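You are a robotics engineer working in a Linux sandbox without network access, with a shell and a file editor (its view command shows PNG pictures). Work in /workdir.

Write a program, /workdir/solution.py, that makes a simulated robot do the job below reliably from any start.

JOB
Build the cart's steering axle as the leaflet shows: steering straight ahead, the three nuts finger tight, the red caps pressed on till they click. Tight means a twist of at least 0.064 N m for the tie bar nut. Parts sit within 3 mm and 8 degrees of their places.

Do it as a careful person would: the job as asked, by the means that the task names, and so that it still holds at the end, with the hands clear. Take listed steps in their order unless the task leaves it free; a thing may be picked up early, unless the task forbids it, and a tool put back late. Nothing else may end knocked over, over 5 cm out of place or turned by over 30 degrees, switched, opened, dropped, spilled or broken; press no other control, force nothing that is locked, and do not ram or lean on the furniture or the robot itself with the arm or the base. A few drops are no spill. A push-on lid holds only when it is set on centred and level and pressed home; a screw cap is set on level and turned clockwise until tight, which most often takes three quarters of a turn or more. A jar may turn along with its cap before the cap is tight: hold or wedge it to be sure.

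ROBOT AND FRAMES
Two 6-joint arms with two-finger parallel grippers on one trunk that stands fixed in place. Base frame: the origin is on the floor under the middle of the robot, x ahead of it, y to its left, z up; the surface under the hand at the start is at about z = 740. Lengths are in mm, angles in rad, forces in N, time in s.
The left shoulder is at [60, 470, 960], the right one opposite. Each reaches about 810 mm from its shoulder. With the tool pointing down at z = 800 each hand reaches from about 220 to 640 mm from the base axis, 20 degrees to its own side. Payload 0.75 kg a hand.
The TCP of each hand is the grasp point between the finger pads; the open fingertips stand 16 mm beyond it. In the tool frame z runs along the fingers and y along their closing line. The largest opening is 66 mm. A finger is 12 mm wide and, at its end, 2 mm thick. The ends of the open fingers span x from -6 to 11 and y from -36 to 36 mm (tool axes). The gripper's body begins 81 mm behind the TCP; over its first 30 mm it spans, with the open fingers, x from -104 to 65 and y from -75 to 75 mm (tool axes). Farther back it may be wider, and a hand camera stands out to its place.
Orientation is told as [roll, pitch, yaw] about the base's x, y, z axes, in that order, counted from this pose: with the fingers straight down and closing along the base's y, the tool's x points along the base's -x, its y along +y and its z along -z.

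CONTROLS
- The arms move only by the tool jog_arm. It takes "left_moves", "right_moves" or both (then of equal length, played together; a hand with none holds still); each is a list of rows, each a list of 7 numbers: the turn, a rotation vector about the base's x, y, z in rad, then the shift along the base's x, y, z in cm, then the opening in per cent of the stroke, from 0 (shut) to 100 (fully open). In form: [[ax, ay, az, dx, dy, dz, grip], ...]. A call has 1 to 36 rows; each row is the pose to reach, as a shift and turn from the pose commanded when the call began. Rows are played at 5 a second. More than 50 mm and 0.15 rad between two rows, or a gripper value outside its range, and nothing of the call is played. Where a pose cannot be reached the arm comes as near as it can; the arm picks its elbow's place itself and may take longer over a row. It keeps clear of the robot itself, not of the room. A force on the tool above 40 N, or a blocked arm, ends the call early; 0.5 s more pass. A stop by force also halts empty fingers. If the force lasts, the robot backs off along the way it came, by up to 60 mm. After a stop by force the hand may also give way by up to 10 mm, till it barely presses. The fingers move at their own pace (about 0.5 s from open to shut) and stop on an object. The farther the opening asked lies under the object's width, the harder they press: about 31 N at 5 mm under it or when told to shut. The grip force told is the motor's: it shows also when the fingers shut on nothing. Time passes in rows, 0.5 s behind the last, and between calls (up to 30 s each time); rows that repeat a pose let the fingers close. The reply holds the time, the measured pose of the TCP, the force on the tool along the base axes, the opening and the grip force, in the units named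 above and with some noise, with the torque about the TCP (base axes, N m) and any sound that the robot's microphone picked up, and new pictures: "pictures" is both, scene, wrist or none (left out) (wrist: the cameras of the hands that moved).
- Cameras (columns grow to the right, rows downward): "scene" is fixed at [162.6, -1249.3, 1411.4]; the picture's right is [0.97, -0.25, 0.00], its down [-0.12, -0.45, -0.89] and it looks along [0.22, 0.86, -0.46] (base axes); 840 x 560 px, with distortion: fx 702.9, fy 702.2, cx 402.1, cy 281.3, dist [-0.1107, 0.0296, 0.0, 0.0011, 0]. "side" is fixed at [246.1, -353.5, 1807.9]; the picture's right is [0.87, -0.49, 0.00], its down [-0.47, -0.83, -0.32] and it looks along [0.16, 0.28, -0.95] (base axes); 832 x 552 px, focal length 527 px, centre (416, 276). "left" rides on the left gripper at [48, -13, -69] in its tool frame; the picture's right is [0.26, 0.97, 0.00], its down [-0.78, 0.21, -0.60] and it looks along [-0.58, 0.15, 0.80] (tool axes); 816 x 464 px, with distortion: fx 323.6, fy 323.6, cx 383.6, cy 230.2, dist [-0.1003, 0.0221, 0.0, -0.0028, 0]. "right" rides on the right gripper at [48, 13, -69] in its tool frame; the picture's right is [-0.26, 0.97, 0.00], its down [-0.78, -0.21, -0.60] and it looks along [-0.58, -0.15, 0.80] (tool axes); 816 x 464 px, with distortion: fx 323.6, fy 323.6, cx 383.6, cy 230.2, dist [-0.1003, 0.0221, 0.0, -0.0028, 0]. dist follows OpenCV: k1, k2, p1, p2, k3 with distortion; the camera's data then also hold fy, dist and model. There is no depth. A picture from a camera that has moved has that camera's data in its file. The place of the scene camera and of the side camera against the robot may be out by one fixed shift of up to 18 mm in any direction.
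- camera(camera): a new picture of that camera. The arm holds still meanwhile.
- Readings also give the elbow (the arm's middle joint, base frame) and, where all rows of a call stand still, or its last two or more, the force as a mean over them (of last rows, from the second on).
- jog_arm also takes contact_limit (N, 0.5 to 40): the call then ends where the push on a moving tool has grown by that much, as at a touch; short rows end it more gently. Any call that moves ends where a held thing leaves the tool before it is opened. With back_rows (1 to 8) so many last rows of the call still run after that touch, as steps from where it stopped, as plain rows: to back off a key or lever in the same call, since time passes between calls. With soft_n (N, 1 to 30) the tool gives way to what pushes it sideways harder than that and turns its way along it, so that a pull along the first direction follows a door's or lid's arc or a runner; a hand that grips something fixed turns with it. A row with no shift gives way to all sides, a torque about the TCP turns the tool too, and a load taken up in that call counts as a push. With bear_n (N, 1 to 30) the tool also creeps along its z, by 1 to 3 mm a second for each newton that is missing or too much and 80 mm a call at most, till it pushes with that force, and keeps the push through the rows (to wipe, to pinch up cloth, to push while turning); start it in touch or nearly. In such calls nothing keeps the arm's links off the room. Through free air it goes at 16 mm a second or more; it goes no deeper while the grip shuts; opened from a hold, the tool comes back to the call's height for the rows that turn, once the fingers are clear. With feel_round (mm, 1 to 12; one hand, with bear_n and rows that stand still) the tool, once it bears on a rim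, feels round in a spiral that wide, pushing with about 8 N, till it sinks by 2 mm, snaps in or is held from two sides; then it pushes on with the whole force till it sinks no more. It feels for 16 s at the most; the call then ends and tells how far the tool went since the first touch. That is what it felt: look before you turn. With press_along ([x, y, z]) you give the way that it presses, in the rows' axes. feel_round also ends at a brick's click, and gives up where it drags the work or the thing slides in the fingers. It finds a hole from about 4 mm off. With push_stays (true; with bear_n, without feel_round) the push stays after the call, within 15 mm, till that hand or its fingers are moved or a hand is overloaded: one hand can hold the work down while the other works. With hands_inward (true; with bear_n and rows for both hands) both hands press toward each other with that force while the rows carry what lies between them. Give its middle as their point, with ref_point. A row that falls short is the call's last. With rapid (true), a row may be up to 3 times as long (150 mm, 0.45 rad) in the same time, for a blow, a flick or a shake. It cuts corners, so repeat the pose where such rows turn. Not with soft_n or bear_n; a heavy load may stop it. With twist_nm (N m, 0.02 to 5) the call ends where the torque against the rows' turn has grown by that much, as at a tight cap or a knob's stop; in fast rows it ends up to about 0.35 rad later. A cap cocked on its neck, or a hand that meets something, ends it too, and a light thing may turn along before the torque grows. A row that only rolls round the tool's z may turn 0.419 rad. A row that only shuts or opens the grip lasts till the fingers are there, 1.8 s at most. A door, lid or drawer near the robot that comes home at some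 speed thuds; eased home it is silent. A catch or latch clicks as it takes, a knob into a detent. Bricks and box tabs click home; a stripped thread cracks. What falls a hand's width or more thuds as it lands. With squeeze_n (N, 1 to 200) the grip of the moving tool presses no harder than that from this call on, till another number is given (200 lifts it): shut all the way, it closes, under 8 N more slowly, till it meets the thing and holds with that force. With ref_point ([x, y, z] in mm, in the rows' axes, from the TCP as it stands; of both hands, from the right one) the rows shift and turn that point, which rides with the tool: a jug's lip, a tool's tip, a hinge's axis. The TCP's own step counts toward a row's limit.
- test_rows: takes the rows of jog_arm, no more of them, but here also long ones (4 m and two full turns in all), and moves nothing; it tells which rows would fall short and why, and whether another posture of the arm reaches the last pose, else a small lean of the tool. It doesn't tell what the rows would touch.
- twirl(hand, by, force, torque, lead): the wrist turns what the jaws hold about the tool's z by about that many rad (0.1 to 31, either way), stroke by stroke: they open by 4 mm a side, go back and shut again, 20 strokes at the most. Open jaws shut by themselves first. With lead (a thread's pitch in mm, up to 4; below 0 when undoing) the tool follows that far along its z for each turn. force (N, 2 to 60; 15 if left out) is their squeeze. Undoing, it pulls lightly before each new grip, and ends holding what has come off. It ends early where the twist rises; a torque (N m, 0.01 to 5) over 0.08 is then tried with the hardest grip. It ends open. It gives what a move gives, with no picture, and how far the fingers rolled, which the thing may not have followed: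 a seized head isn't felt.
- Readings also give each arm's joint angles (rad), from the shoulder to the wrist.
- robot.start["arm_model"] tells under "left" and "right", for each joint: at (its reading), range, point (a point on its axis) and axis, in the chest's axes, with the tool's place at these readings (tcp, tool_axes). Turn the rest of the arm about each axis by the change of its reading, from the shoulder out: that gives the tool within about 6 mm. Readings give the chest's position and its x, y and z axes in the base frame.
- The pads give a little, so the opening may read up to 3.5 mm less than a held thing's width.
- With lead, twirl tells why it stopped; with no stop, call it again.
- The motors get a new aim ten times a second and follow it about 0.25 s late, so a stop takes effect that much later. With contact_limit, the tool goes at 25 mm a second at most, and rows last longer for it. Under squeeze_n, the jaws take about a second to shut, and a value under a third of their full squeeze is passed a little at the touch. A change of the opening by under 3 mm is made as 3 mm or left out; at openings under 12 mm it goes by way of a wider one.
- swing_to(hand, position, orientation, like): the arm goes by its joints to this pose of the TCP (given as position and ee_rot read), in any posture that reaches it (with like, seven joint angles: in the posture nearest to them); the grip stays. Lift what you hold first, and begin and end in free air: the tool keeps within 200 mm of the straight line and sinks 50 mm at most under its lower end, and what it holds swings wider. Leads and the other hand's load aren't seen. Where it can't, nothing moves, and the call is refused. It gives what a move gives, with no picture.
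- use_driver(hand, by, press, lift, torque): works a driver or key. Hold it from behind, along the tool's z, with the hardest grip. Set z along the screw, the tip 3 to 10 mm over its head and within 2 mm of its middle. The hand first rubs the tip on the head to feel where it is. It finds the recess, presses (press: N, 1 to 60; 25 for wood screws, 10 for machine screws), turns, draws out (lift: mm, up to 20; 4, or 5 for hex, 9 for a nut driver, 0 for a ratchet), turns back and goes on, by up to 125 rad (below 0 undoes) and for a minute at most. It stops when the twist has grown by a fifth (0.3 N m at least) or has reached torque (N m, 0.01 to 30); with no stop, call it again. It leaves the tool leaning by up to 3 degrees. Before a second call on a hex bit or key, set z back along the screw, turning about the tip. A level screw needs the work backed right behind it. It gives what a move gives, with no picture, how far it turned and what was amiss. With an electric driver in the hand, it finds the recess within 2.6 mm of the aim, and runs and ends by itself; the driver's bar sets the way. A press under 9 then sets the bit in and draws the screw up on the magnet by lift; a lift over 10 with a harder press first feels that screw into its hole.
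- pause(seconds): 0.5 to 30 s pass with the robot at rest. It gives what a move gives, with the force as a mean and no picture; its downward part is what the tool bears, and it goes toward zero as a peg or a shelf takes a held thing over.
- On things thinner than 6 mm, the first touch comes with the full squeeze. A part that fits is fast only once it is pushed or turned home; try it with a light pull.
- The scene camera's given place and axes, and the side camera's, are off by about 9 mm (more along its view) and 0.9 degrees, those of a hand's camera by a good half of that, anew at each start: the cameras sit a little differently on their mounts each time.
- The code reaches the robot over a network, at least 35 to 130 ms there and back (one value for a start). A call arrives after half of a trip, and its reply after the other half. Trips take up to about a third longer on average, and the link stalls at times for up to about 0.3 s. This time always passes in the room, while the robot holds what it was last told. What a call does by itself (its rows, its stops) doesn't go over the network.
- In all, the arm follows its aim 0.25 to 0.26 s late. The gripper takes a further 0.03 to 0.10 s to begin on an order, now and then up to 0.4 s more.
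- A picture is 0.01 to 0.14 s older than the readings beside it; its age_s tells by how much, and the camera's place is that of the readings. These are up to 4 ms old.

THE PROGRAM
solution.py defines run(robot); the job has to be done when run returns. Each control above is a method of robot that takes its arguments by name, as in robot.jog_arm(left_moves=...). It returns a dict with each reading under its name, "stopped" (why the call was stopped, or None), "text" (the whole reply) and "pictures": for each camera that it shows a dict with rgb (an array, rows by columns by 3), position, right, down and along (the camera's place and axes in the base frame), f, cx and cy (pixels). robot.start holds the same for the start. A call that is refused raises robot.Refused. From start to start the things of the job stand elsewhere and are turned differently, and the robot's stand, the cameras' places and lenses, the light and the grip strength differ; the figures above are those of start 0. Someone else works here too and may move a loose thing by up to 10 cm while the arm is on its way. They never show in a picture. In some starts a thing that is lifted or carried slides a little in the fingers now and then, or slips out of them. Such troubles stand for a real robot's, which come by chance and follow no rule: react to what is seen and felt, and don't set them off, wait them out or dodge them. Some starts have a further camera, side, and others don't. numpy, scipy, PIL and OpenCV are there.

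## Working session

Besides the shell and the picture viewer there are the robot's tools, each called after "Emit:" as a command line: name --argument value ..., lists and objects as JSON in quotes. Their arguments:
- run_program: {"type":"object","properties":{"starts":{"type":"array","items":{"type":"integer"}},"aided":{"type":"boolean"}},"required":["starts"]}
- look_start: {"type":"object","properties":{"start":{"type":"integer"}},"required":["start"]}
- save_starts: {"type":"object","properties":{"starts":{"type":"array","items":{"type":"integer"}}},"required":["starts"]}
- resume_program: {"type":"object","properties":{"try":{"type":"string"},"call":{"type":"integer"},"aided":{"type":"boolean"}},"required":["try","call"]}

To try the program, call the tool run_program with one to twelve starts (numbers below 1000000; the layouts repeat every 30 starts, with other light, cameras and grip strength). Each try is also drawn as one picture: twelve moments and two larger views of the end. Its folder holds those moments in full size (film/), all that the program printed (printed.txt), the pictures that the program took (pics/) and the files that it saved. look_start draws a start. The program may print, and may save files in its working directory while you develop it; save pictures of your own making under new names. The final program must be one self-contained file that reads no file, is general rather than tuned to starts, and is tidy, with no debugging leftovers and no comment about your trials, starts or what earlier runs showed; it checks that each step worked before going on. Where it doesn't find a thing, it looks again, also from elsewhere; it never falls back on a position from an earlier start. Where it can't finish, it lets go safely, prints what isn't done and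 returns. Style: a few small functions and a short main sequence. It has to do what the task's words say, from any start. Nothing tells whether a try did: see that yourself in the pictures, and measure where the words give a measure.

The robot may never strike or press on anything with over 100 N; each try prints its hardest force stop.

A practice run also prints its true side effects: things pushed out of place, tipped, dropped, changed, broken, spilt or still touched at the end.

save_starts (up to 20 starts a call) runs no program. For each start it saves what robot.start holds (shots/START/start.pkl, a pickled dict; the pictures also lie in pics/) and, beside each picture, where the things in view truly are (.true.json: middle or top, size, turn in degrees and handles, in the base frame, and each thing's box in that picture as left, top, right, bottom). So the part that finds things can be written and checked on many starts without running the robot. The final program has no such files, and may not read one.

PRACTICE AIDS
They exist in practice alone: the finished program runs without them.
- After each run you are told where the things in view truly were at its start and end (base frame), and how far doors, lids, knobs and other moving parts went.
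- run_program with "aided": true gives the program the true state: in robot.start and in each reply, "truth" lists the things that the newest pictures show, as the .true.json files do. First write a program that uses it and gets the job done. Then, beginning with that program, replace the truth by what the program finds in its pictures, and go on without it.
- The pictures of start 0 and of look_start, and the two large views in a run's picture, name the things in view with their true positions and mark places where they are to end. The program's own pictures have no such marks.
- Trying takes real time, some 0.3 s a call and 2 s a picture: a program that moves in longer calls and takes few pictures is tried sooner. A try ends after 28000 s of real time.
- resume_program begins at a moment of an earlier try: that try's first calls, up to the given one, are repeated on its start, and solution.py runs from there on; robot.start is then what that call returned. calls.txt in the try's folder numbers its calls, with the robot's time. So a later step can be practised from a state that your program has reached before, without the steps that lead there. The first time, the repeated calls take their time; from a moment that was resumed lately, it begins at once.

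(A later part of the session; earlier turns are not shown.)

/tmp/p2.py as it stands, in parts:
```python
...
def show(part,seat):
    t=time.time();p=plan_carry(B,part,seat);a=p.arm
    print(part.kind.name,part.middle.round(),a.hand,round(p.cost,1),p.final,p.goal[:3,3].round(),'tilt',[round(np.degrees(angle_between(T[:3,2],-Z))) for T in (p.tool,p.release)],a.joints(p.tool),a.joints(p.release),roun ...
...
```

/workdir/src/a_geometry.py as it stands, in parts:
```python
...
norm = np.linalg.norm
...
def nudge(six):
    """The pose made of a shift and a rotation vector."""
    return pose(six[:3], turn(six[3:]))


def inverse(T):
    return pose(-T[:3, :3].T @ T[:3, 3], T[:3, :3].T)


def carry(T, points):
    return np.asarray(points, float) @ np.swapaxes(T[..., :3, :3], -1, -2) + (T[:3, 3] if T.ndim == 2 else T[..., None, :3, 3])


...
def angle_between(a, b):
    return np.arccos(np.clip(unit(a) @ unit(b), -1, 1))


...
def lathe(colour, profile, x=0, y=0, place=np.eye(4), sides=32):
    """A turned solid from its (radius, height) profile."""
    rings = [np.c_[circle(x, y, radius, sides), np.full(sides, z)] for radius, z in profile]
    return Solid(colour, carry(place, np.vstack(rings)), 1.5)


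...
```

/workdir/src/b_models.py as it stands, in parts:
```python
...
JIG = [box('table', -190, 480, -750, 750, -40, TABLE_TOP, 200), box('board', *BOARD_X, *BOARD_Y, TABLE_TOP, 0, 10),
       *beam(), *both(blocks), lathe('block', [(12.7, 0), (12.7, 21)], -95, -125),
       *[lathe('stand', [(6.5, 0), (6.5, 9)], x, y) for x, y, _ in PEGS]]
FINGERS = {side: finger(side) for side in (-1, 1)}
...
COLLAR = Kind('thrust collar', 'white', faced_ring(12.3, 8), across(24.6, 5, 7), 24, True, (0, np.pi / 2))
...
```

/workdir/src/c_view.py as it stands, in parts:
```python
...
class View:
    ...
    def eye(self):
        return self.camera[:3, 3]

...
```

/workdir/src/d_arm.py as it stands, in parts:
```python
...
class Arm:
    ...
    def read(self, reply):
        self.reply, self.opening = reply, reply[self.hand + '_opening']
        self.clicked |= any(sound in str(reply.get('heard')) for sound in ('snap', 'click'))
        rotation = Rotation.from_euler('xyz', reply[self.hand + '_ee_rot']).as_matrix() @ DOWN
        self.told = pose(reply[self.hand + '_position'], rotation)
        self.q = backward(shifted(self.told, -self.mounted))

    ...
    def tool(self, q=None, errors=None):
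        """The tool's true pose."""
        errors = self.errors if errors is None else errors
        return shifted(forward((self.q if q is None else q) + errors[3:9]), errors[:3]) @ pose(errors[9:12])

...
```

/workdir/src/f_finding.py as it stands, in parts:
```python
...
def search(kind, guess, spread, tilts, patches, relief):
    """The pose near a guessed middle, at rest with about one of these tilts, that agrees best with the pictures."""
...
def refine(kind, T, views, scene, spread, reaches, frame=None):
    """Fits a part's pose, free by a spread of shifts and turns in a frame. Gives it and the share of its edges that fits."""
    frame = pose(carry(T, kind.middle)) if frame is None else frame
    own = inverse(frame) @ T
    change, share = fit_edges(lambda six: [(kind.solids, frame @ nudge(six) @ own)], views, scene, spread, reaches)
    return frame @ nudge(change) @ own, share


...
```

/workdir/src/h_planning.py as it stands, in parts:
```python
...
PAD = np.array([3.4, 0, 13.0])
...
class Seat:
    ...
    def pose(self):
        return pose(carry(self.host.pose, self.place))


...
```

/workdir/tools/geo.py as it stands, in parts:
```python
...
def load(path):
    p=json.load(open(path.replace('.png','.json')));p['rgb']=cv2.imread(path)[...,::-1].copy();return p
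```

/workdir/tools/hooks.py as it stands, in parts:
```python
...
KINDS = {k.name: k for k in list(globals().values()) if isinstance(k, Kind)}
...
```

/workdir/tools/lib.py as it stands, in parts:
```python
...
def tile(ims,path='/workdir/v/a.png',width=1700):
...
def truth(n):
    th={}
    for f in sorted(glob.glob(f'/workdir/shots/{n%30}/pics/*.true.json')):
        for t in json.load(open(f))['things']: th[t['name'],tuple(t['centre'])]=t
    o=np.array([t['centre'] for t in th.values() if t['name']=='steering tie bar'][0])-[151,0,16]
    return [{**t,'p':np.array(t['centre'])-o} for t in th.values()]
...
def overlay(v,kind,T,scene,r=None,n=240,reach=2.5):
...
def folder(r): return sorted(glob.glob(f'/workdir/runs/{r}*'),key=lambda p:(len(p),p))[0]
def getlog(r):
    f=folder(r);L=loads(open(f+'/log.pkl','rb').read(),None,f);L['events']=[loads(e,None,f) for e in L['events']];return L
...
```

View /workdir/v/a.png

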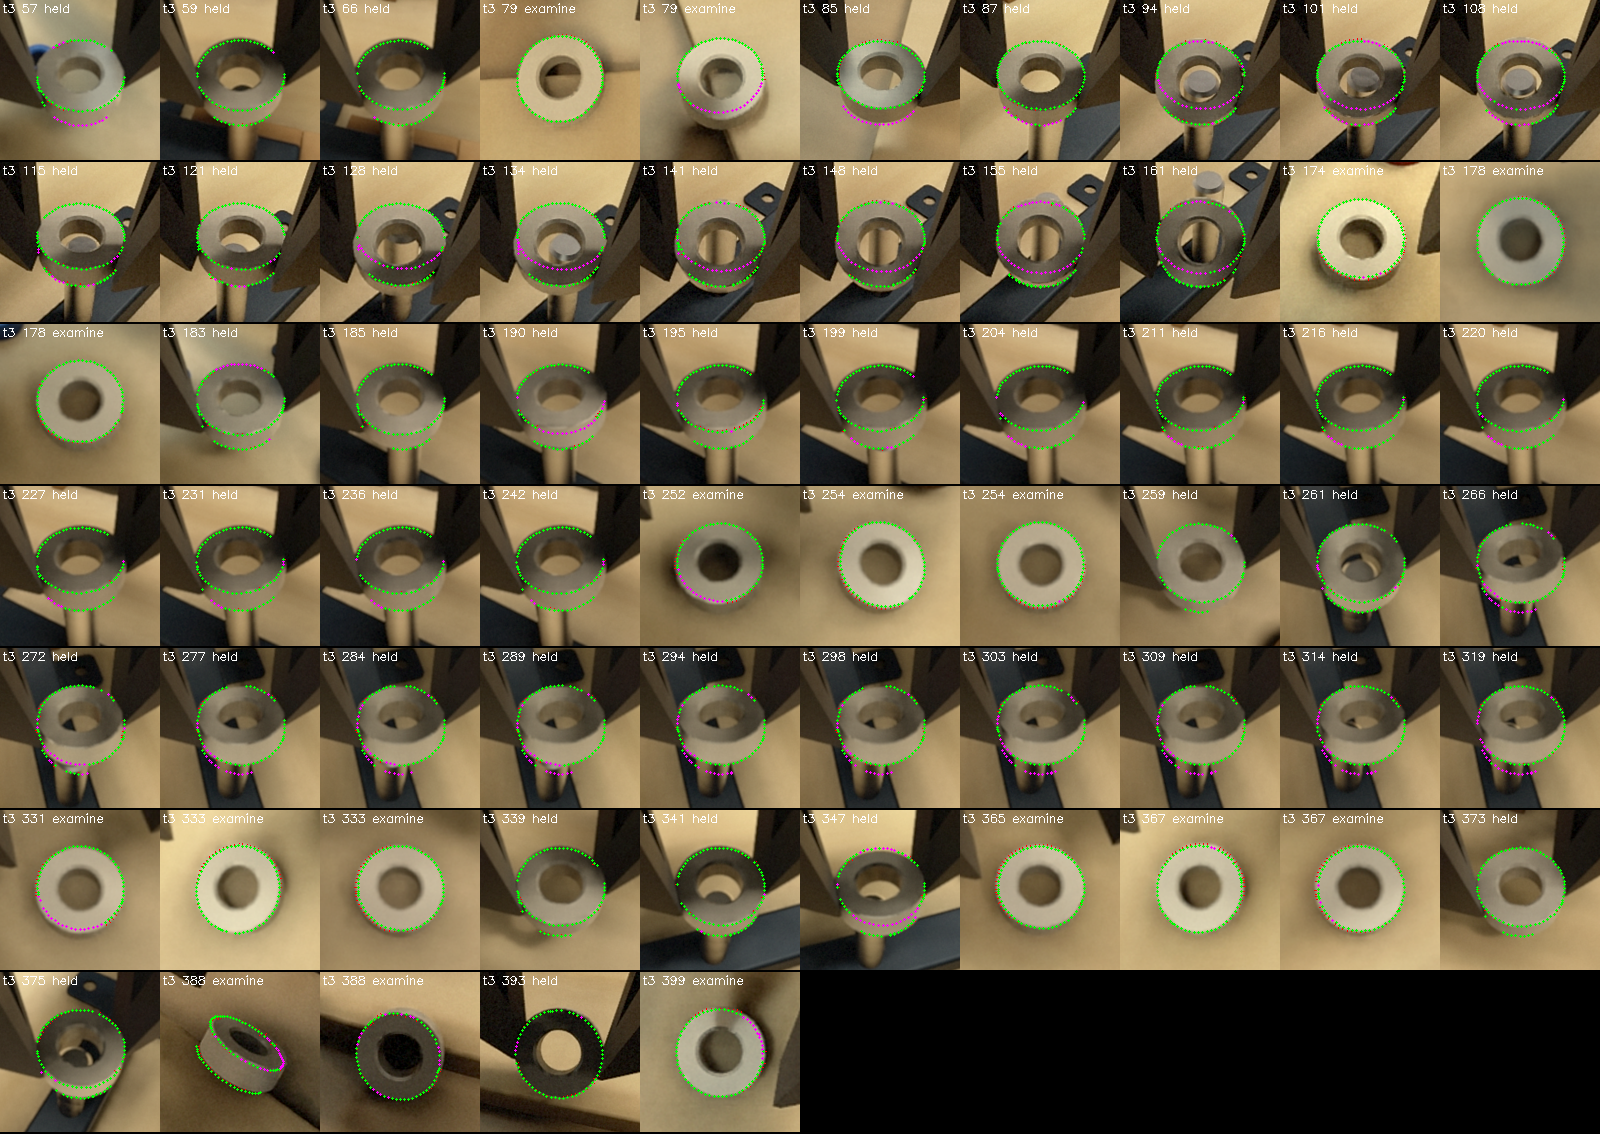

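```bash
cd /workdir; cat > /tmp/th.py <<'EOF'
exec(open('/workdir/tools/lib.py').read())
import re
kindname=sys.argv[1];key=sys.argv[2];mid=float(sys.argv[3])
for s in sys.argv[4:]:
    r=s if '_' in s else '026_start'+s;L=getlog(r);C={c[0]:c[3] for c in L['calls']};cur='';lines=open(folder(r)+'/printed.txt').read().split('\n')
    tb=[t for t in truth(int(r.split('start')[1])) if t['name']=='steering tie bar'][0];O=np.array(tb['centre'])-(153,0,16)
    for i,l in enumerate(lines):
        m=re.match(r'\[(\d+) \d+s\] (.*)',l)
        if not m: continue
        n,t=int(m[1]),m[2]
        if t.startswith('MARK'): cur=t[5:]
        if t.startswith('plan'): g=np.array([float(x) for x in re.search(r'\[(.*?)\]',t)[1].split()]);hand=t.split()[1];lean=t.split()[-1]
        if t.startswith('lined up'): lu=np.array([float(x) for x in re.findall(r'\[(.*?)\]',t)[1].split()]);nl=n
        if t.startswith('threading') and cur==kindname:
            v=np.array([float(x) for x in re.search(r'\[(.*?)\]',t)[1].split()]);F=C[n][hand+'_force'][2];rise=float(t.split('rise ')[1].split()[0])
            def tr(n):
                c=[x for x in C[n].get('truth',[]) if key in x['name']]
                if not c: return np.full(3,np.nan),-1
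                x=max(c,key=lambda x:x['centre'][2]-.3*norm((np.array(x['centre'])-O-g)[:2]));return np.array(x['centre'])-O-g-mid*Z,x['tilt']
            a,ta=tr(nl);b,tb_=tr(n);ok='down' in lines[i+1] or 'track' in lines[i+1]
            print('%s %4d %s l%2s | up bel %5.1f %5.1f %5.1f true %3.0f %3.0f %4.1f t%2d | thr bel %5.1f %5.1f %5.1f true %3.0f %3.0f %4.1f t%2d F%5.1f %s'%(s[-2:],n,hand[0],lean,*(lu[:3]-rise*Z),*(a-rise*Z),ta,*(v[:3]-rise*Z),*(b-rise*Z),tb_,F,'OK' if ok else ''))
EOF
python3 /tmp/th.py "thrust collar" collar 4 3 4 | cut -c1-135
```

```text
3   64 r l 8 | up bel   0.0  -0.9   2.5 true   0  -1  3.3 t 1 | thr bel   1.5   0.5  -1.7 true   1   1 -0.7 t 1 F 10.0 
3   70 r l 8 | up bel  -1.4   0.2   3.4 true  -2   0  5.3 t 1 | thr bel   0.8   0.3  -6.9 true   0   0 -4.7 t 1 F  1.5 OK
3   92 l l 8 | up bel  -0.1   0.3   3.0 true   1  -1  2.3 t 5 | thr bel  -1.0   2.8  -3.9 true  -1   2 -3.7 t27 F  7.5 
3   99 l l 8 | up bel   0.1  -2.2   2.5 true   0  -2  2.3 t11 | thr bel  -1.6   2.3  -2.3 true  -1   2 -2.7 t16 F  3.1 
3  106 l l 8 | up bel   1.4  -0.2   3.0 true   1  -1  1.3 t11 | thr bel  -2.5   4.8  -0.8 true  -2   3 -1.7 t18 F  4.8 
3  113 l l 8 | up bel   2.2  -2.3   3.7 true   2  -3  2.3 t12 | thr bel  -2.8   5.6  -2.8 true  -1   1 -3.7 t 2 F -2.6 
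3  119 l l 8 | up bel   0.5  -0.9   4.3 true   0  -2  3.3 t 2 | thr bel  -0.0   1.4  -1.7 true  -1   1 -2.7 t 2 F  1.1 
3  126 l l 8 | up bel  -0.4  -1.1   2.7 true  -2  -1  2.3 t 3 | thr bel  -1.7   2.8  -1.4 true  -3   3 -1.7 t14 F  6.3 
3  132 l l 8 | up bel  -0.2  -0.5   2.8 true  -3   4  4.3 t17 | thr bel  -3.1   2.1  -2.4 true  -6   6 -0.7 t16 F  6.1 
3  139 l l 8 | up bel   0.8  -1.1   3.7 true  -3   2  4.3 t18 | thr bel  -5.8   8.4  -4.4 true  -9  11 -2.7 t21 F  7.3 
3  146 l l 8 | up bel   0.0  -1.6   6.7 true  -3   1  7.3 t25 | thr bel -10.4  12.4  -8.4 true -13  15 -7.7 t24 F  0.6 
3  153 l l 8 | up bel  -0.2  -1.1   6.4 true  -2   1  6.3 t29 | thr bel -13.7  18.1 -11.0 true -15  20 -11.7 t22 F  1.6 
3  159 l l 8 | up bel   0.1  -0.4   4.0 true  -1   0  3.3 t29 | thr bel -17.9  24.0 -17.6 true -18  24 -17.7 t32 F  1.2 
3  166 l l 8 | up bel   0.5  -0.7   5.6 true  -1   1  5.3 t41 | thr bel -17.5  22.4  -9.6 true -18  24 -9.7 t33 F -0.6 
3  188 r l 8 | up bel  -0.5  -0.5   2.4 true  -1   0  3.3 t 1 | thr bel   0.5   1.1  -3.5 true   0   1 -2.7 t 9 F  5.5 
3  193 r l 8 | up bel  -0.8  -1.4   2.1 true  -2  -2  5.3 t 7 | thr bel   0.5   0.2  -2.9 true  -1   0  0.3 t 7 F  2.4 
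3  197 r l 8 | up bel  -1.0  -1.5   3.4 true  -3  -2  7.3 t 5 | thr bel  -0.0  -0.8  -2.3 true  -2  -2  1.3 t 4 F  6.4 
3  202 r l 8 | up bel  -2.5  -0.3   1.6 true  -4  -1  5.3 t 3 | thr bel  -0.1   0.8  -3.0 true  -3   0  0.3 t 1 F  2.0 
3  209 r l 8 | up bel  -0.7  -0.3   4.1 true  -3  -1  7.3 t 1 | thr bel   0.3   1.0  -3.8 true  -2   1 -0.7 t 0 F  3.0 
3  214 r l 8 | up bel  -1.5  -0.5   3.6 true  -3  -1  6.3 t 1 | thr bel  -0.3   1.0  -3.7 true  -2   1 -0.7 t 1 F  2.9 
3  218 r l 8 | up bel  -2.1  -0.6   4.4 true  -4  -1  7.3 t 1 | thr bel   0.3   0.3  -3.4 true  -1   0 -0.7 t 0 F  3.1 
3  225 r l 8 | up bel  -2.0  -1.2   2.2 true  -4  -2  4.3 t 1 | thr bel  -1.8   1.5  -2.2 true  -3   1  0.3 t 0 F  5.8 
3  229 r l 8 | up bel  -1.9  -1.0   3.1 true  -4  -2  6.3 t 1 | thr bel   0.5   0.3  -3.8 true  -1   0 -0.7 t 1 F  3.0 
3  234 r l 8 | up bel  -1.6  -1.1   3.9 true  -3  -2  6.3 t 0 | thr bel  -0.0   0.2  -2.8 true  -2   0 -0.7 t 1 F  4.2 
3  240 r l 8 | up bel  -1.3  -1.7   3.2 true  -3  -2  6.3 t 0 | thr bel  -1.0  -1.0  -2.1 true  -3  -1  0.3 t 0 F  7.1 
3  244 r l 8 | up bel   2.2  -1.6   4.2 true   1  -2  6.3 t 0 | thr bel   3.4  -1.0  -2.0 true   2  -1  0.3 t 0 F  8.6 
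3  264 r l 0 | up bel   0.5   0.5   4.0 true   0   1  2.3 t 1 | thr bel  -0.6   2.1  -1.4 true  -1   3 -2.7 t20 F  6.1 
3  270 r l 0 | up bel   0.1  -0.7   3.0 true   0   1  2.3 t21 | thr bel  -0.0  -0.4  -3.4 true  -1   1 -3.7 t19 F 11.9 
3  275 r l 0 | up bel   1.8   0.8   2.0 true   2   4  1.3 t17 | thr bel   2.0   3.0  -0.6 true   2   5 -0.7 t21 F 12.8 
3  282 r l 0 | up bel   2.3  -0.2   4.8 true   2   2  4.3 t22 | thr bel   1.9   2.6  -0.6 true   1   5 -0.7 t21 F 14.0 
3  287 r l 0 | up bel   1.8  -1.0   2.0 true   2   1  2.3 t22 | thr bel  -0.4   1.2  -2.9 true   0   3 -2.7 t22 F 11.2 
3  292 r l 0 | up bel   0.8  -0.7   1.6 true   1   1  1.3 t22 | thr bel   1.1   1.7  -1.4 true   1   4 -1.7 t22 F  8.5 
3  296 r l 0 | up bel   1.7  -1.2   4.3 true   2   1  4.3 t22 | thr bel   0.8   1.8  -1.1 true   1   4 -1.7 t21 F  7.3 
3  301 r l 0 | up bel   1.3  -2.0   4.2 true   2   0  4.3 t22 | thr bel  -0.3   0.6  -3.1 true   0   2 -3.7 t21 F 10.2 
3  307 r l 0 | up bel   1.0  -2.1   3.4 true   1   0  3.3 t21 | thr bel   0.4   1.7  -1.3 true   1   4 -1.7 t21 F  9.1 
3  312 r l 0 | up bel   1.4  -2.1   3.3 true   1   0  2.3 t21 | thr bel  -0.0   0.3  -2.7 true   0   2 -2.7 t21 F 10.6 
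3  317 r l 0 | up bel   0.3  -1.7   3.0 true   1   0  2.3 t21 | thr bel  -0.6  -0.6  -3.5 true   0   1 -3.7 t21 F  7.5 
3  323 r l 0 | up bel   2.4  -2.0   3.4 true   3   0  2.3 t20 | thr bel  -0.1   0.9  -1.1 true   0   3 -1.7 t20 F  9.8 
3  345 r l 0 | up bel  -0.0  -0.6   4.1 true   0   0  5.3 t 1 | thr bel   2.9   0.6  -3.8 true   1   1 -1.7 t13 F  3.4 
3  352 r l 0 | up bel   0.1   0.0   3.0 true  -1   1  5.3 t13 | thr bel   2.2  -0.4  -4.6 true   1   1 -1.7 t13 F  1.2 OK
3  379 r l 0 | up bel   0.4  -0.4   4.5 true   0   0  4.3 t 1 | thr bel   0.1   0.4  -5.6 true   0   1 -5.7 t 1 F  1.4 OK
3  410 l l 0 | up bel  -0.3   0.0   2.6 true  -1   1  4.3 t 1 | thr bel   0.3   0.1  -6.2 true  -1   1 -4.7 t 1 F  2.4 OK
4   62 r l 0 | up bel   0.1  -0.2   3.0 true   0   0  2.3 t 1 | thr bel  -0.1   0.2  -6.5 true   0   0 -7.7 t 3 F  1.6 OK
4   84 l l23 | up bel   0.1  -0.3   4.4 true   0   0  3.3 t 0 | thr bel   0.2  -1.2  -1.8 true   0  -1 -2.7 t13 F  6.1 
4   91 l l23 | up bel   0.3   2.1   3.2 true   0   2  2.3 t16 | thr bel   0.8  -3.8  -2.6 true   1  -3 -2.7 t30 F  4.7 
4   97 l l23 | up bel   0.1   0.4   3.6 true   0   0  3.3 t31 | thr bel   0.4  -1.2  -3.8 true   0  -2 -3.7 t30 F  5.0 
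4  101 l l23 | up bel   0.2   1.6   4.4 true   0   1  4.3 t30 | thr bel   2.1  -0.3   1.8 true   2  -1  2.3 t29 F  1.0 
4  105 l l23 | up bel  -1.2   1.1   3.8 true  -2   0  3.3 t29 | thr bel   0.1  -0.6  -3.9 true   0  -1 -3.7 t27 F  7.9 
4  112 l l23 | up bel  -1.0   0.8   3.4 true  -2   0  3.3 t26 | thr bel   0.0  -0.6  -1.5 true  -1  -1 -1.7 t25 F  1.5 
4  119 l l23 | up bel   0.5   1.3   3.8 true   0   1  3.3 t25 | thr bel  -0.1  -0.5  -3.0 true   0  -1 -3.7 t24 F  5.0 
4  126 l l23 | up bel  -0.4   1.4   4.2 true  -1   1  3.3 t25 | thr bel   0.4  -0.6  -2.8 true   0  -1 -3.7 t24 F  5.9 
4  133 l l23 | up bel   0.6   1.9   4.2 true   0   1  3.3 t24 | thr bel  -0.3  -0.6   0.5 true  -1  -1 -0.7 t24 F  6.0 
4  138 l l23 | up bel   0.1   2.3   4.1 true   0   2  3.3 t24 | thr bel   0.3  -0.3  -2.6 true   0  -1 -3.7 t24 F  5.2 
4  143 l l23 | up bel  -0.3   2.1   4.4 true  -1   2  3.3 t24 | thr bel   0.5  -0.3  -2.6 true   0  -1 -3.7 t23 F  3.9 
4  150 l l23 | up bel  -1.0   2.0   4.3 true  -2   1  3.3 t24 | thr bel   0.5  -0.0  -2.6 true   0  -1 -3.7 t23 F  5.2 
4  170 l l23 | up bel   0.6   0.1   3.6 true   0   0  2.3 t 1 | thr bel   0.1   0.1  -9.6 true   0   0 -10.7 t 1 F  1.7 OK
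4  189 l l 0 | up bel  -0.1  -0.3   2.6 true   0   0  3.3 t 0 | thr bel  -0.3  -0.1  -7.6 true   0   0 -6.7 t 6 F  0.9 OK
```

```bash
cd /workdir; A="1 3 4 5 7 9 13 16 22 26"; python3 /tmp/th.py "thrust collar" collar 4 1 5 7 9 13 16 22 26 > /tmp/collar.txt;  python3 /tmp/th.py "red cap" cap 7 $A > /tmp/cap.txt; python3 /tmp/th.py "spacer" spacer 5 $A > /tmp/spacer.txt;  python3 /tmp/th.py "washer" washer 1 $A > /tmp/washer.txt; for k in yoke "left knuckle" "right knuckle"; do python3 /tmp/th.py "$k" "knuckle" 16 $A; done > /tmp/link.txt; python3 /tmp/th.py "drawbar pin" "drawbar" 22 $A > /tmp/pin.txt;  for f in collar cap spacer washer link pin; do echo $f $(awk '{n++; if ($NF=="OK") {printf "%d ", n; n=0}}' /tmp/$f.txt); done; cut -c1-135 /tmp/cap.txt | head -70
```

```text
collar 1 2 1 1 2 1 1 1 3 1 1 2 1 1 1 1 1 1 1 1 1 1 1 1
cap 1 1 1 1 7 1 1 1 1 1 1 6 5 1 1 2 1 1 2 2 2 2 1 1 1 4 2 1 3
spacer 6 1 1 2 1 1 1 1 1 1 1 1 1 1 2 1 1 2 1 1 2 2 1 1 1 1 1
washer
link 1 1 1 1 1 1 1 3 1 2 6 3 1 1 1 1 1 1 4 1 1 1 2 1 1 1 1 1 1 1
pin 2 1 2 1 2 1 1
1  256 r l 7 | up bel   0.9   2.3   4.5 true   1   2  7.3 t 1 | thr bel   0.3  -0.0  -8.7 true   0   0 -6.7 t 0 F  1.7 OK
1  278 l l22 | up bel  -0.1   0.6   3.3 true   0 -140 -8.7 t 0 | thr bel   0.9  -0.0  -8.1 true   0 -140 -8.7 t 0 F  1.5 OK
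1  330 l l 0 | up bel   0.5  -0.3   1.8 true   0 -280 -8.7 t 0 | thr bel   0.2   0.1  -6.7 true   0 -280 -8.7 t 0 F  1.2 OK
3  501 r l 0 | up bel  -0.5   0.3   3.4 true  -1   1  4.3 t 0 | thr bel   0.9   0.9  -6.4 true   0   1 -5.7 t 7 F  2.8 OK
3  526 l l15 | up bel   0.9   0.8   1.7 true   0 -139 -8.7 t 0 | thr bel   0.9  -1.0  -1.9 true   0 -139 -8.7 t 0 F  1.5 
3  533 l l15 | up bel  -0.3   0.5   4.0 true   0 -139 -8.7 t 0 | thr bel   0.9  -0.8  -3.6 true   0 -139 -8.7 t 0 F  1.5 
3  540 l l15 | up bel  -0.4   1.0   5.1 true   0 -139 -8.7 t 0 | thr bel  -0.4  -1.6  -1.5 true   0 -139 -8.7 t 0 F  1.5 
3  547 l l15 | up bel  -0.4  -0.5   4.0 true   0 -139 -8.7 t 0 | thr bel   0.5   0.2  -2.7 true   0 -139 -8.7 t 0 F  3.5 
3  554 l l15 | up bel  -1.8   0.3   1.8 true   0 -139 -8.7 t 0 | thr bel   0.2  -0.3  -2.8 true   0 -139 -8.7 t 0 F  1.2 
3  559 l l15 | up bel  -1.9   1.1   3.6 true   0 -139 -8.7 t 0 | thr bel  -1.9  -1.3  -1.0 true   0 -139 -8.7 t 0 F  7.0 
3  566 l l15 | up bel  -2.2   2.8  -0.7 true   0 -139 -8.7 t 0 | thr bel   0.8  -0.3  -4.5 true   0 -139 -8.7 t 0 F  1.7 OK
4  270 r l 0 | up bel  -0.8  -0.0   2.4 true -165 277 -86.7 t180 | thr bel   0.7   0.3  -8.7 true -165 277 -86.7 t180 F  0.6 OK
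4  289 r l 7 | up bel  -0.4   0.7   3.3 true -165 137 -86.7 t180 | thr bel   0.9   0.1  -7.4 true -165 137 -86.7 t180 F  1.6 OK
4  369 l l 0 | up bel   0.7   0.4   3.6 true   1   1  4.3 t 1 | thr bel   0.5   0.1  -7.6 true   0   1 -6.7 t 0 F  2.0 OK
5  215 r l 0 | up bel  -0.0  -0.5   3.9 true -78 238 -74.7 t 0 | thr bel   0.3  -0.5  -7.3 true -78 238 -74.7 t 0 F  1.7 OK
5  242 l l15 | up bel  -0.4  -1.4   2.6 true   0  -2  4.3 t 0 | thr bel   0.2   0.7  -6.3 true   0   0 -4.7 t 0 F  1.3 OK
5  277 l l 0 | up bel   0.8  -0.1   4.0 true   1 -140 -8.7 t 0 | thr bel   0.8   0.0  -6.8 true   1 -140 -8.7 t 0 F  1.5 OK
7  242 r l11 | up bel   1.4   1.5   5.1 true 202 314 -82.7 t87 | thr bel   1.9   2.6  -0.3 true 202 314 -82.7 t87 F 15.6 
7  248 r l11 | up bel   0.5   0.1   2.8 true 202 314 -82.7 t87 | thr bel   0.0  -0.1  -3.0 true 202 314 -82.7 t87 F 10.1 
7  255 r l11 | up bel  -0.7   1.4   3.1 true 202 314 -82.7 t87 | thr bel  -0.8   1.9  -2.6 true 202 314 -82.7 t87 F 10.4 
7  260 r l11 | up bel  -0.4  -1.0   1.8 true 202 314 -82.7 t87 | thr bel  -0.3  -0.3  -2.5 true 202 314 -82.7 t87 F  7.2 
7  264 r l11 | up bel   1.5  -1.1   3.2 true 202 314 -82.7 t87 | thr bel   4.6   1.4  -2.2 true 202 314 -82.7 t87 F  8.8 
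7  268 r l11 | up bel   1.6  -1.3   3.0 true 202 314 -82.7 t87 | thr bel   1.6  -0.8  -7.7 true 202 314 -82.7 t87 F  1.6 OK
7  312 l l23 | up bel  -0.1  -0.2   2.1 true 202 174 -82.7 t87 | thr bel   0.9  -1.4  -0.8 true 202 174 -82.7 t87 F  4.9 
7  318 l l23 | up bel  -0.7   0.8   1.8 true 202 174 -82.7 t87 | thr bel   0.2  -1.6  -0.7 true 202 174 -82.7 t87 F  5.5 
7  325 l l23 | up bel  -0.6   0.1   1.9 true 202 174 -82.7 t87 | thr bel   0.3  -1.5  -1.4 true 202 174 -82.7 t87 F  6.7 
7  332 l l23 | up bel  -1.1   0.3   3.4 true 202 174 -82.7 t87 | thr bel   0.2  -0.8  -2.3 true 202 174 -82.7 t87 F  6.9 
7  338 l l23 | up bel  -0.1   1.4   3.5 true 202 174 -82.7 t87 | thr bel  -0.8  -0.2  -5.3 true 202 174 -82.7 t87 F  1.5 OK
7  397 l l 0 | up bel  -0.0  -0.5   3.6 true   0   0  4.3 t 1 | thr bel   0.6   0.0  -6.0 true   1   1 -5.7 t 1 F  2.1 OK
9  236 r l 0 | up bel  -0.2  -0.1   1.9 true -173  84 -86.7 t180 | thr bel   0.3   0.2  -4.5 true -173  84 -86.7 t180 F  1.9 OK
9  260 l l15 | up bel  -1.9   0.8   1.3 true -173 -56 -86.7 t180 | thr bel   0.8  -1.9  -1.2 true -173 -56 -86.7 t180 F  4.8 
9  266 l l15 | up bel  -0.3   1.2   3.9 true -173 -56 -86.7 t180 | thr bel  -0.5  -0.6  -5.4 true -173 -56 -86.7 t180 F  2.1 OK
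9  337 l l 0 | up bel   0.1   0.6   2.5 true   0   0  3.3 t 0 | thr bel   0.5   0.1  -8.0 true   0   0 -6.7 t 0 F  1.6 OK
13  211 r l 7 | up bel  -0.3  -0.2   2.7 true -16 336 -74.7 t 0 | thr bel   0.5   0.1  -7.6 true -16 336 -74.7 t 0 F  1.1 OK
13  234 l l30 | up bel  -0.3  -0.6   3.2 true -16 196 -74.7 t 0 | thr bel   0.8  -0.8  -2.5 true -16 196 -74.7 t 0 F  6.3 
13  240 l l30 | up bel  -0.3   1.1   3.6 true -16 196 -74.7 t 0 | thr bel   0.3  -0.3  -6.4 true -16 196 -74.7 t 0 F  1.5 OK
13  303 l l 7 | up bel   0.4   0.7   2.8 true   0   1  4.3 t 0 | thr bel   1.1  -0.2  -2.8 true   1   0 -1.7 t 1 F  3.1 
13  308 l l 7 | up bel  -1.4   0.3   1.9 true  -2   1  3.3 t 0 | thr bel   0.5   0.2  -4.4 true   1   0 -3.7 t 1 F  2.1 OK
16  195 r l 0 | up bel  -0.5   0.5   2.5 true -68 418 -74.7 t 0 | thr bel   0.7   0.2  -3.2 true -68 418 -74.7 t 0 F  7.6 
16  202 r l 0 | up bel  -1.0  -0.2   2.5 true -68 418 -74.7 t 0 | thr bel   0.4  -0.1  -4.4 true -68 418 -74.7 t 0 F  0.8 OK
16  226 l l 7 | up bel  -0.2   0.3   3.7 true -68 278 -74.7 t 0 | thr bel   1.1  -1.0  -2.1 true -68 278 -74.7 t 0 F  3.6 
16  233 l l 7 | up bel  -0.9   0.3   3.5 true -68 278 -74.7 t 0 | thr bel   0.7   0.1  -7.6 true -68 278 -74.7 t 0 F  1.8 OK
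16  255 l l 0 | up bel  -0.2   0.9   3.1 true   0   1  4.3 t 0 | thr bel  -0.3   0.0  -7.9 true   0   0 -6.7 t 0 F  1.0 OK
22  193 r l15 | up bel  -0.1  -0.0   3.0 true  21 447 -74.7 t 0 | thr bel   0.1  -0.2  -6.9 true  21 447 -74.7 t 0 F  2.3 OK
22  218 r l15 | up bel  -0.2  -0.3   2.3 true  21 307 -74.7 t 0 | thr bel   0.7  -0.3  -6.0 true  21 307 -74.7 t 0 F  1.6 OK
22  242 l l 0 | up bel  -0.0   0.2   2.2 true   0   0  2.3 t 0 | thr bel  -0.3   0.4  -3.9 true   0   0 -3.7 t 0 F  2.6 
22  247 l l 0 | up bel   1.2  -1.1   3.8 true   1  -1  4.3 t 1 | thr bel   1.4  -1.6  -3.3 true   1  -2 -2.7 t 9 F  5.0 
22  253 l l 0 | up bel  -1.5  -1.4   3.4 true  -2  -2  5.3 t 9 | thr bel   1.0  -1.4  -4.2 true   1  -2 -2.7 t11 F  5.8 
22  258 l l 0 | up bel  -1.9  -0.5   4.3 true  -2  -2  5.3 t12 | thr bel   0.7  -0.1  -6.2 true   1  -1 -4.7 t11 F  5.7 OK
26  232 r l 7 | up bel  -0.2  -0.1   4.2 true -95 -98 -70.7 t87 | thr bel   1.0   0.4  -2.5 true -95 -98 -70.7 t87 F  6.1 
26  239 r l 7 | up bel  -1.1  -0.8   2.1 true -95 -98 -70.7 t87 | thr bel   0.4   0.5  -5.6 true -95 -98 -70.7 t87 F  1.6 OK
26  264 l l 8 | up bel   2.0  -0.6   5.0 true -95 -238 -70.7 t87 | thr bel   0.0  -0.3  -4.8 true -95 -238 -70.7 t87 F  0.2 OK
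26  305 l l 0 | up bel  -0.4   0.2   2.1 true  -1   1  3.3 t 1 | thr bel   3.3  -3.3  -0.6 true   3  -2  0.3 t 3 F 11.1 
26  312 l l 0 | up bel  -1.4   1.1   1.6 true  -1   2  2.3 t 4 | thr bel   1.9  -1.6  -1.5 true   2  -1 -0.7 t 4 F  7.3 
26  316 l l 0 | up bel  -0.4   0.5   3.0 true   0   1  4.3 t 5 | thr bel   0.2  -0.2  -6.7 true   0   1 -5.7 t 5 F  0.9 OK
```

```bash
cd /workdir; cat > /tmp/h1.py <<'EOF'
exec(open('/workdir/tools/lib.py').read())
D=[]
for s in (3,4,1,5,7,9,13,16,22,26):
    L=getlog(f'026_start{s}');C={c[0]:c[3] for c in L['calls']};O=np.array([t for t in truth(s) if t['name']=='steering tie bar'][0]['centre'])-(153,0,16);prev=None
    for e in L['events']:
        if e[1]=='examine': prev=None
        if e[1]=='held' and e[2].turns>1:
            n,_,kind,T,(v,),parts,i=e;key=kind.name.split()[-1]
            c=[x for x in C[n].get('truth',[]) if key in x['name'] and norm(np.array(x['centre'])-O-carry(T,kind.middle))<14]
            D.append((s,n,kind.name,T,v,[(p.kind.name,p.pose) for j,p in enumerate(parts) if j!=i],prev is None,(np.array(c[0]['centre'])-O,c[0]['tilt']) if c else None));prev=1
for d in D: d[4].rgb
for d in D: d[4].__class__=View
for d in D: d[4].fingers=[]
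pickle.dump([(s,n,k,T,{a:b for a,b in v.__dict__.items() if a!='smooth'},p,f,t) for s,n,k,T,v,p,f,t in D],open('/tmp/held.pkl','wb'));print(len(D))
EOF
python3 /tmp/h1.py; ls -la /tmp/held.pkl
cat > /tmp/h2.py <<'EOF'
exec(open('/workdir/tools/lib.py').read())
def helds(name):
    for s,n,k,T,d,parts,first,tr in pickle.load(open('/tmp/held.pkl','rb')):
        if k!=name: continue
        v=object.__new__(View);v.__dict__.update(d);v.smooth=cv2.GaussianBlur(v.rgb,(0,0),.9);v.fingers=[(FINGERS[side],v.tool@pose(Y*side*v.opening/2)) for side in FINGERS]
        yield s,n,T,v,[(JIG,np.eye(4))]+[(KINDS[a].solids,b) for a,b in parts],first,tr
def replay(name,show=lambda s,n:False,fit=None,verbose=True):
    kind=KINDS[name];ims=[];rows=[]
    for s,n,T0,v,scene,first,tr in helds(name):
        if first: held=inverse(v.tool)@T0
        T,share=(fit or pose_in_hand)(kind,v.tool@held,v,scene);held=inverse(v.tool)@T
        if tr is None: continue
        f=lambda T:(np.degrees(angle_between(T[:3,2],Z))-tr[1],*(carry(T,kind.middle)-tr[0]))
        rows.append((s,n,tr[1],share,*f(T0),*f(T)))
        if show(s,n) or abs(f(T)[0])>9 or norm(f(T)[1:])>3.5:
            im=overlay(v,kind,T,scene,r=kind.radius*1.6,n=170);cv2.putText(im,f'{s} {n} t{tr[1]} {f(T)[0]:+.0f} {share:.2f}',(2,12),0,.4,(255,255,255));ims.append(im)
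    R=np.array(rows)
    for lab,m in (('level',R[:,2]<6),('tilted',R[:,2]>=6)):
        if m.any(): print(lab,m.sum(),'old rms',np.sqrt((R[m,4:8]**2).mean(0)),'new rms',np.sqrt((R[m,8:]**2).mean(0)),'bad',(abs(R[m,8])>9).sum(),'share',R[m,3].mean().round(2))
    if ims: tile(ims[:70])
    return R
EOF
cat > /tmp/h3.py <<'EOF'
exec(open('/tmp/h2.py').read())
for k in ('thrust collar','red cap','spacer','washer','nut','drawbar pin'):
    print(k);replay(k)
EOF
time timeout 550 python3 /tmp/h3.py
```

```text
514
-rw-r--r-- 1 agent agent 586160136 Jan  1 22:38 /tmp/held.pkl
thrust collar
level 90 old rms [1.81 0.68 0.53 1.27] new rms [1.77 0.69 0.54 1.34] bad 0 share 0.69
tilted 40 old rms [19.96  0.88  1.3   1.24] new rms [19.53  0.71  1.04  1.52] bad 32 share 0.5
red cap
level 26 old rms [15.42  0.6   0.39  0.74] new rms [15.41  0.59  0.39  0.77] bad 1 share 0.71
tilted 12 old rms [4.54 0.49 0.92 0.79] new rms [4.52 0.52 0.92 0.85] bad 1 share 0.63
spacer
level 67 old rms [0.81 0.52 0.38 0.94] new rms [0.81 0.57 0.38 1.05] bad 0 share 0.66
tilted 14 old rms [172.38   0.68   0.33   0.6 ] new rms [172.28   0.73   0.36   0.75] bad 13 share 0.65
washer
level 87 old rms [1.74 0.49 0.46 0.76] new rms [1.76 0.49 0.47 0.81] bad 0 share 0.6
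tilted 23 old rms [67.48  0.84  0.51  1.29] new rms [66.15  0.74  0.53  0.86] bad 8 share 0.52
nut
level 25 old rms [61.88  0.9   0.64  1.1 ] new rms [61.87  0.94  0.63  1.19] bad 3 share 0.58
tilted 9 old rms [29.83  1.39  1.29  1.48] new rms [29.87  1.21  1.31  1.51] bad 1 share 0.52
drawbar pin
level 18 old rms [0.6  0.49 0.5  1.07] new rms [0.51 0.55 0.53 1.24] bad 0 share 0.74
real	0m28.003s
user	0m25.825s
sys	0m1.185s
```

```bash
cd /workdir; sed -i 's/        if tr is None: continue/        if tr is None: continue\n        if kind.even: tr=(tr[0],min(tr[1],180-tr[1]))/' /tmp/h2.py
cat > /tmp/h3.py <<'EOF'
exec(open('/tmp/h2.py').read())
def holes(r,h): return [lathe('hole', [(r, z), (r, z + 0.1)]) for z in (-0.02, h-.08)]
def fit(kind, T, view, scene):
    pad, best = view.tool @ pose(PAD), (T, -1)
    spread = [2, 0.6, 1.2, 0.02, PIV, 0.02]
    for rise, slide, pivot in itertools.product((0, 2.5, -2.5), (0, -2.5, 2.5), (0, -0.3, 0.3)):
        found = refine(kind, pad @ nudge((slide, 0, rise, 0, pivot, 0)) @ inverse(pad) @ T, [view], scene, spread, (14, 8, 4, 2.5), pad)
        best = found if found[1] > best[1] + MARG else best
        if best[1] > GOOD and (pivot>0 or best[1]>GOOD+.15):
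            break
    return best
base=list(COLLAR.solids)
for r,PIV,MARG,GOOD in ((0,.1,.12,.45),(6.4,.1,.12,.45),(6.8,.1,.12,.45),(6.4,.1,.06,.55),(6.8,.1,.06,.55)):
    COLLAR.solids=base+(holes(r,8) if r else [])
    print(r,PIV,MARG,GOOD);replay('thrust collar',fit=fit)
EOF
time timeout 580 python3 /tmp/h3.py
```

```text
0 0.1 0.12 0.45
level 90 old rms [1.81 0.68 0.53 1.27] new rms [1.65 0.65 0.51 1.24] bad 0 share 0.7
tilted 40 old rms [19.96  0.88  1.3   1.24] new rms [2.39 0.53 0.41 1.31] bad 0 share 0.69
6.4 0.1 0.12 0.45
level 90 old rms [1.81 0.68 0.53 1.27] new rms [1.75 0.63 0.5  1.17] bad 0 share 0.62
tilted 40 old rms [19.96  0.88  1.3   1.24] new rms [3.17 0.57 0.39 1.24] bad 2 share 0.58
6.8 0.1 0.12 0.45
level 90 old rms [1.81 0.68 0.53 1.27] new rms [1.83 0.67 0.53 1.3 ] bad 0 share 0.6
tilted 40 old rms [19.96  0.88  1.3   1.24] new rms [2.43 0.53 0.44 1.41] bad 0 share 0.61
6.4 0.1 0.06 0.55
level 90 old rms [1.81 0.68 0.53 1.27] new rms [2.4  0.74 0.55 1.44] bad 1 share 0.63
tilted 40 old rms [19.96  0.88  1.3   1.24] new rms [3.98 0.63 0.48 1.48] bad 3 share 0.59
6.8 0.1 0.06 0.55
level 90 old rms [1.81 0.68 0.53 1.27] new rms [3.45 0.77 0.6  1.52] bad 3 share 0.61
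tilted 40 old rms [19.96  0.88  1.3   1.24] new rms [2.47 0.51 0.46 1.49] bad 0 share 0.62
real	1m31.072s
user	1m28.314s
sys	0m1.433s
```

```bash
cd /workdir; python3 - <<'EOF'
s=open('/tmp/h3.py').read().split('base=list')[0]
s+='''
PIV,MARG,GOOD=.1,.12,.45
for k in ('red cap','spacer','drawbar pin','washer','nut'):
    print(k);replay(k);R=replay(k,fit=fit)
    if k!='nut': os.system(f'cp /workdir/v/a.png /workdir/v/{k.split()[-1]}.png')
    print([(int(r[0]),int(r[1]),int(r[2]),round(r[8])) for r in R if abs(r[8])>6])
'''
open('/tmp/h3.py','w').write(s)
EOF
time timeout 580 python3 /tmp/h3.py
```

```text
red cap
level 26 old rms [15.42  0.6   0.39  0.74] new rms [15.41  0.59  0.39  0.77] bad 1 share 0.71
tilted 12 old rms [4.54 0.49 0.92 0.79] new rms [4.52 0.52 0.92 0.85] bad 1 share 0.63
level 26 old rms [15.42  0.6   0.39  0.74] new rms [15.29  0.58  0.38  0.77] bad 1 share 0.71
tilted 12 old rms [4.54 0.49 0.92 0.79] new rms [3.1  0.5  0.94 0.89] bad 0 share 0.65
[(22, 249, 9, -7), (22, 255, 12, -7), (26, 212, 1, 78)]
spacer
level 80 old rms [0.79 0.55 0.37 0.89] new rms [0.78 0.6  0.37 1.01] bad 0 share 0.67
tilted 1 old rms [0.29 0.47 0.23 0.16] new rms [0.29 0.47 0.23 0.16] bad 0 share 0.0
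level 80 old rms [0.79 0.55 0.37 0.89] new rms [0.79 0.57 0.36 0.98] bad 0 share 0.67
tilted 1 old rms [0.29 0.47 0.23 0.16] new rms [0.29 0.47 0.23 0.16] bad 0 share 0.0
[]
drawbar pin
level 18 old rms [0.6  0.49 0.5  1.07] new rms [0.51 0.55 0.53 1.24] bad 0 share 0.74
level 18 old rms [0.6  0.49 0.5  1.07] new rms [0.81 0.6  0.55 1.08] bad 0 share 0.75
[]
washer
level 90 old rms [1.8  0.49 0.46 0.75] new rms [1.87 0.49 0.47 0.81] bad 0 share 0.6
tilted 20 old rms [24.81  0.88  0.52  1.38] new rms [20.7   0.78  0.53  0.87] bad 5 share 0.51
level 90 old rms [1.8  0.49 0.46 0.75] new rms [1.86 0.48 0.47 0.81] bad 0 share 0.6
tilted 20 old rms [24.81  0.88  0.52  1.38] new rms [20.54  0.76  0.52  0.74] bad 4 share 0.53
[(4, 643, 50, -50), (4, 645, 68, -53), (4, 650, 55, -39), (4, 652, 55, -37)]
nut
level 25 old rms [61.88  0.9   0.64  1.1 ] new rms [61.87  0.94  0.63  1.19] bad 3 share 0.58
tilted 9 old rms [29.83  1.39  1.29  1.48] new rms [29.87  1.21  1.31  1.51] bad 1 share 0.52
level 25 old rms [61.88  0.9   0.64  1.1 ] new rms [61.67  0.85  0.55  0.8 ] bad 7 share 0.6
tilted 9 old rms [29.83  1.39  1.29  1.48] new rms [35.6   1.32  1.31  1.61] bad 2 share 0.57
[(4, 958, 179, -106), (1, 694, 1, 178), (1, 968, 0, 17), (1, 975, 1, 15), (7, 713, 0, 179), (13, 720, 8, 11), (22, 675, 1, 173), (26, 617, 0, 18), (26, 619, 0, 17)]
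real	0m42.129s
user	0m40.625s
sys	0m2.202s
```

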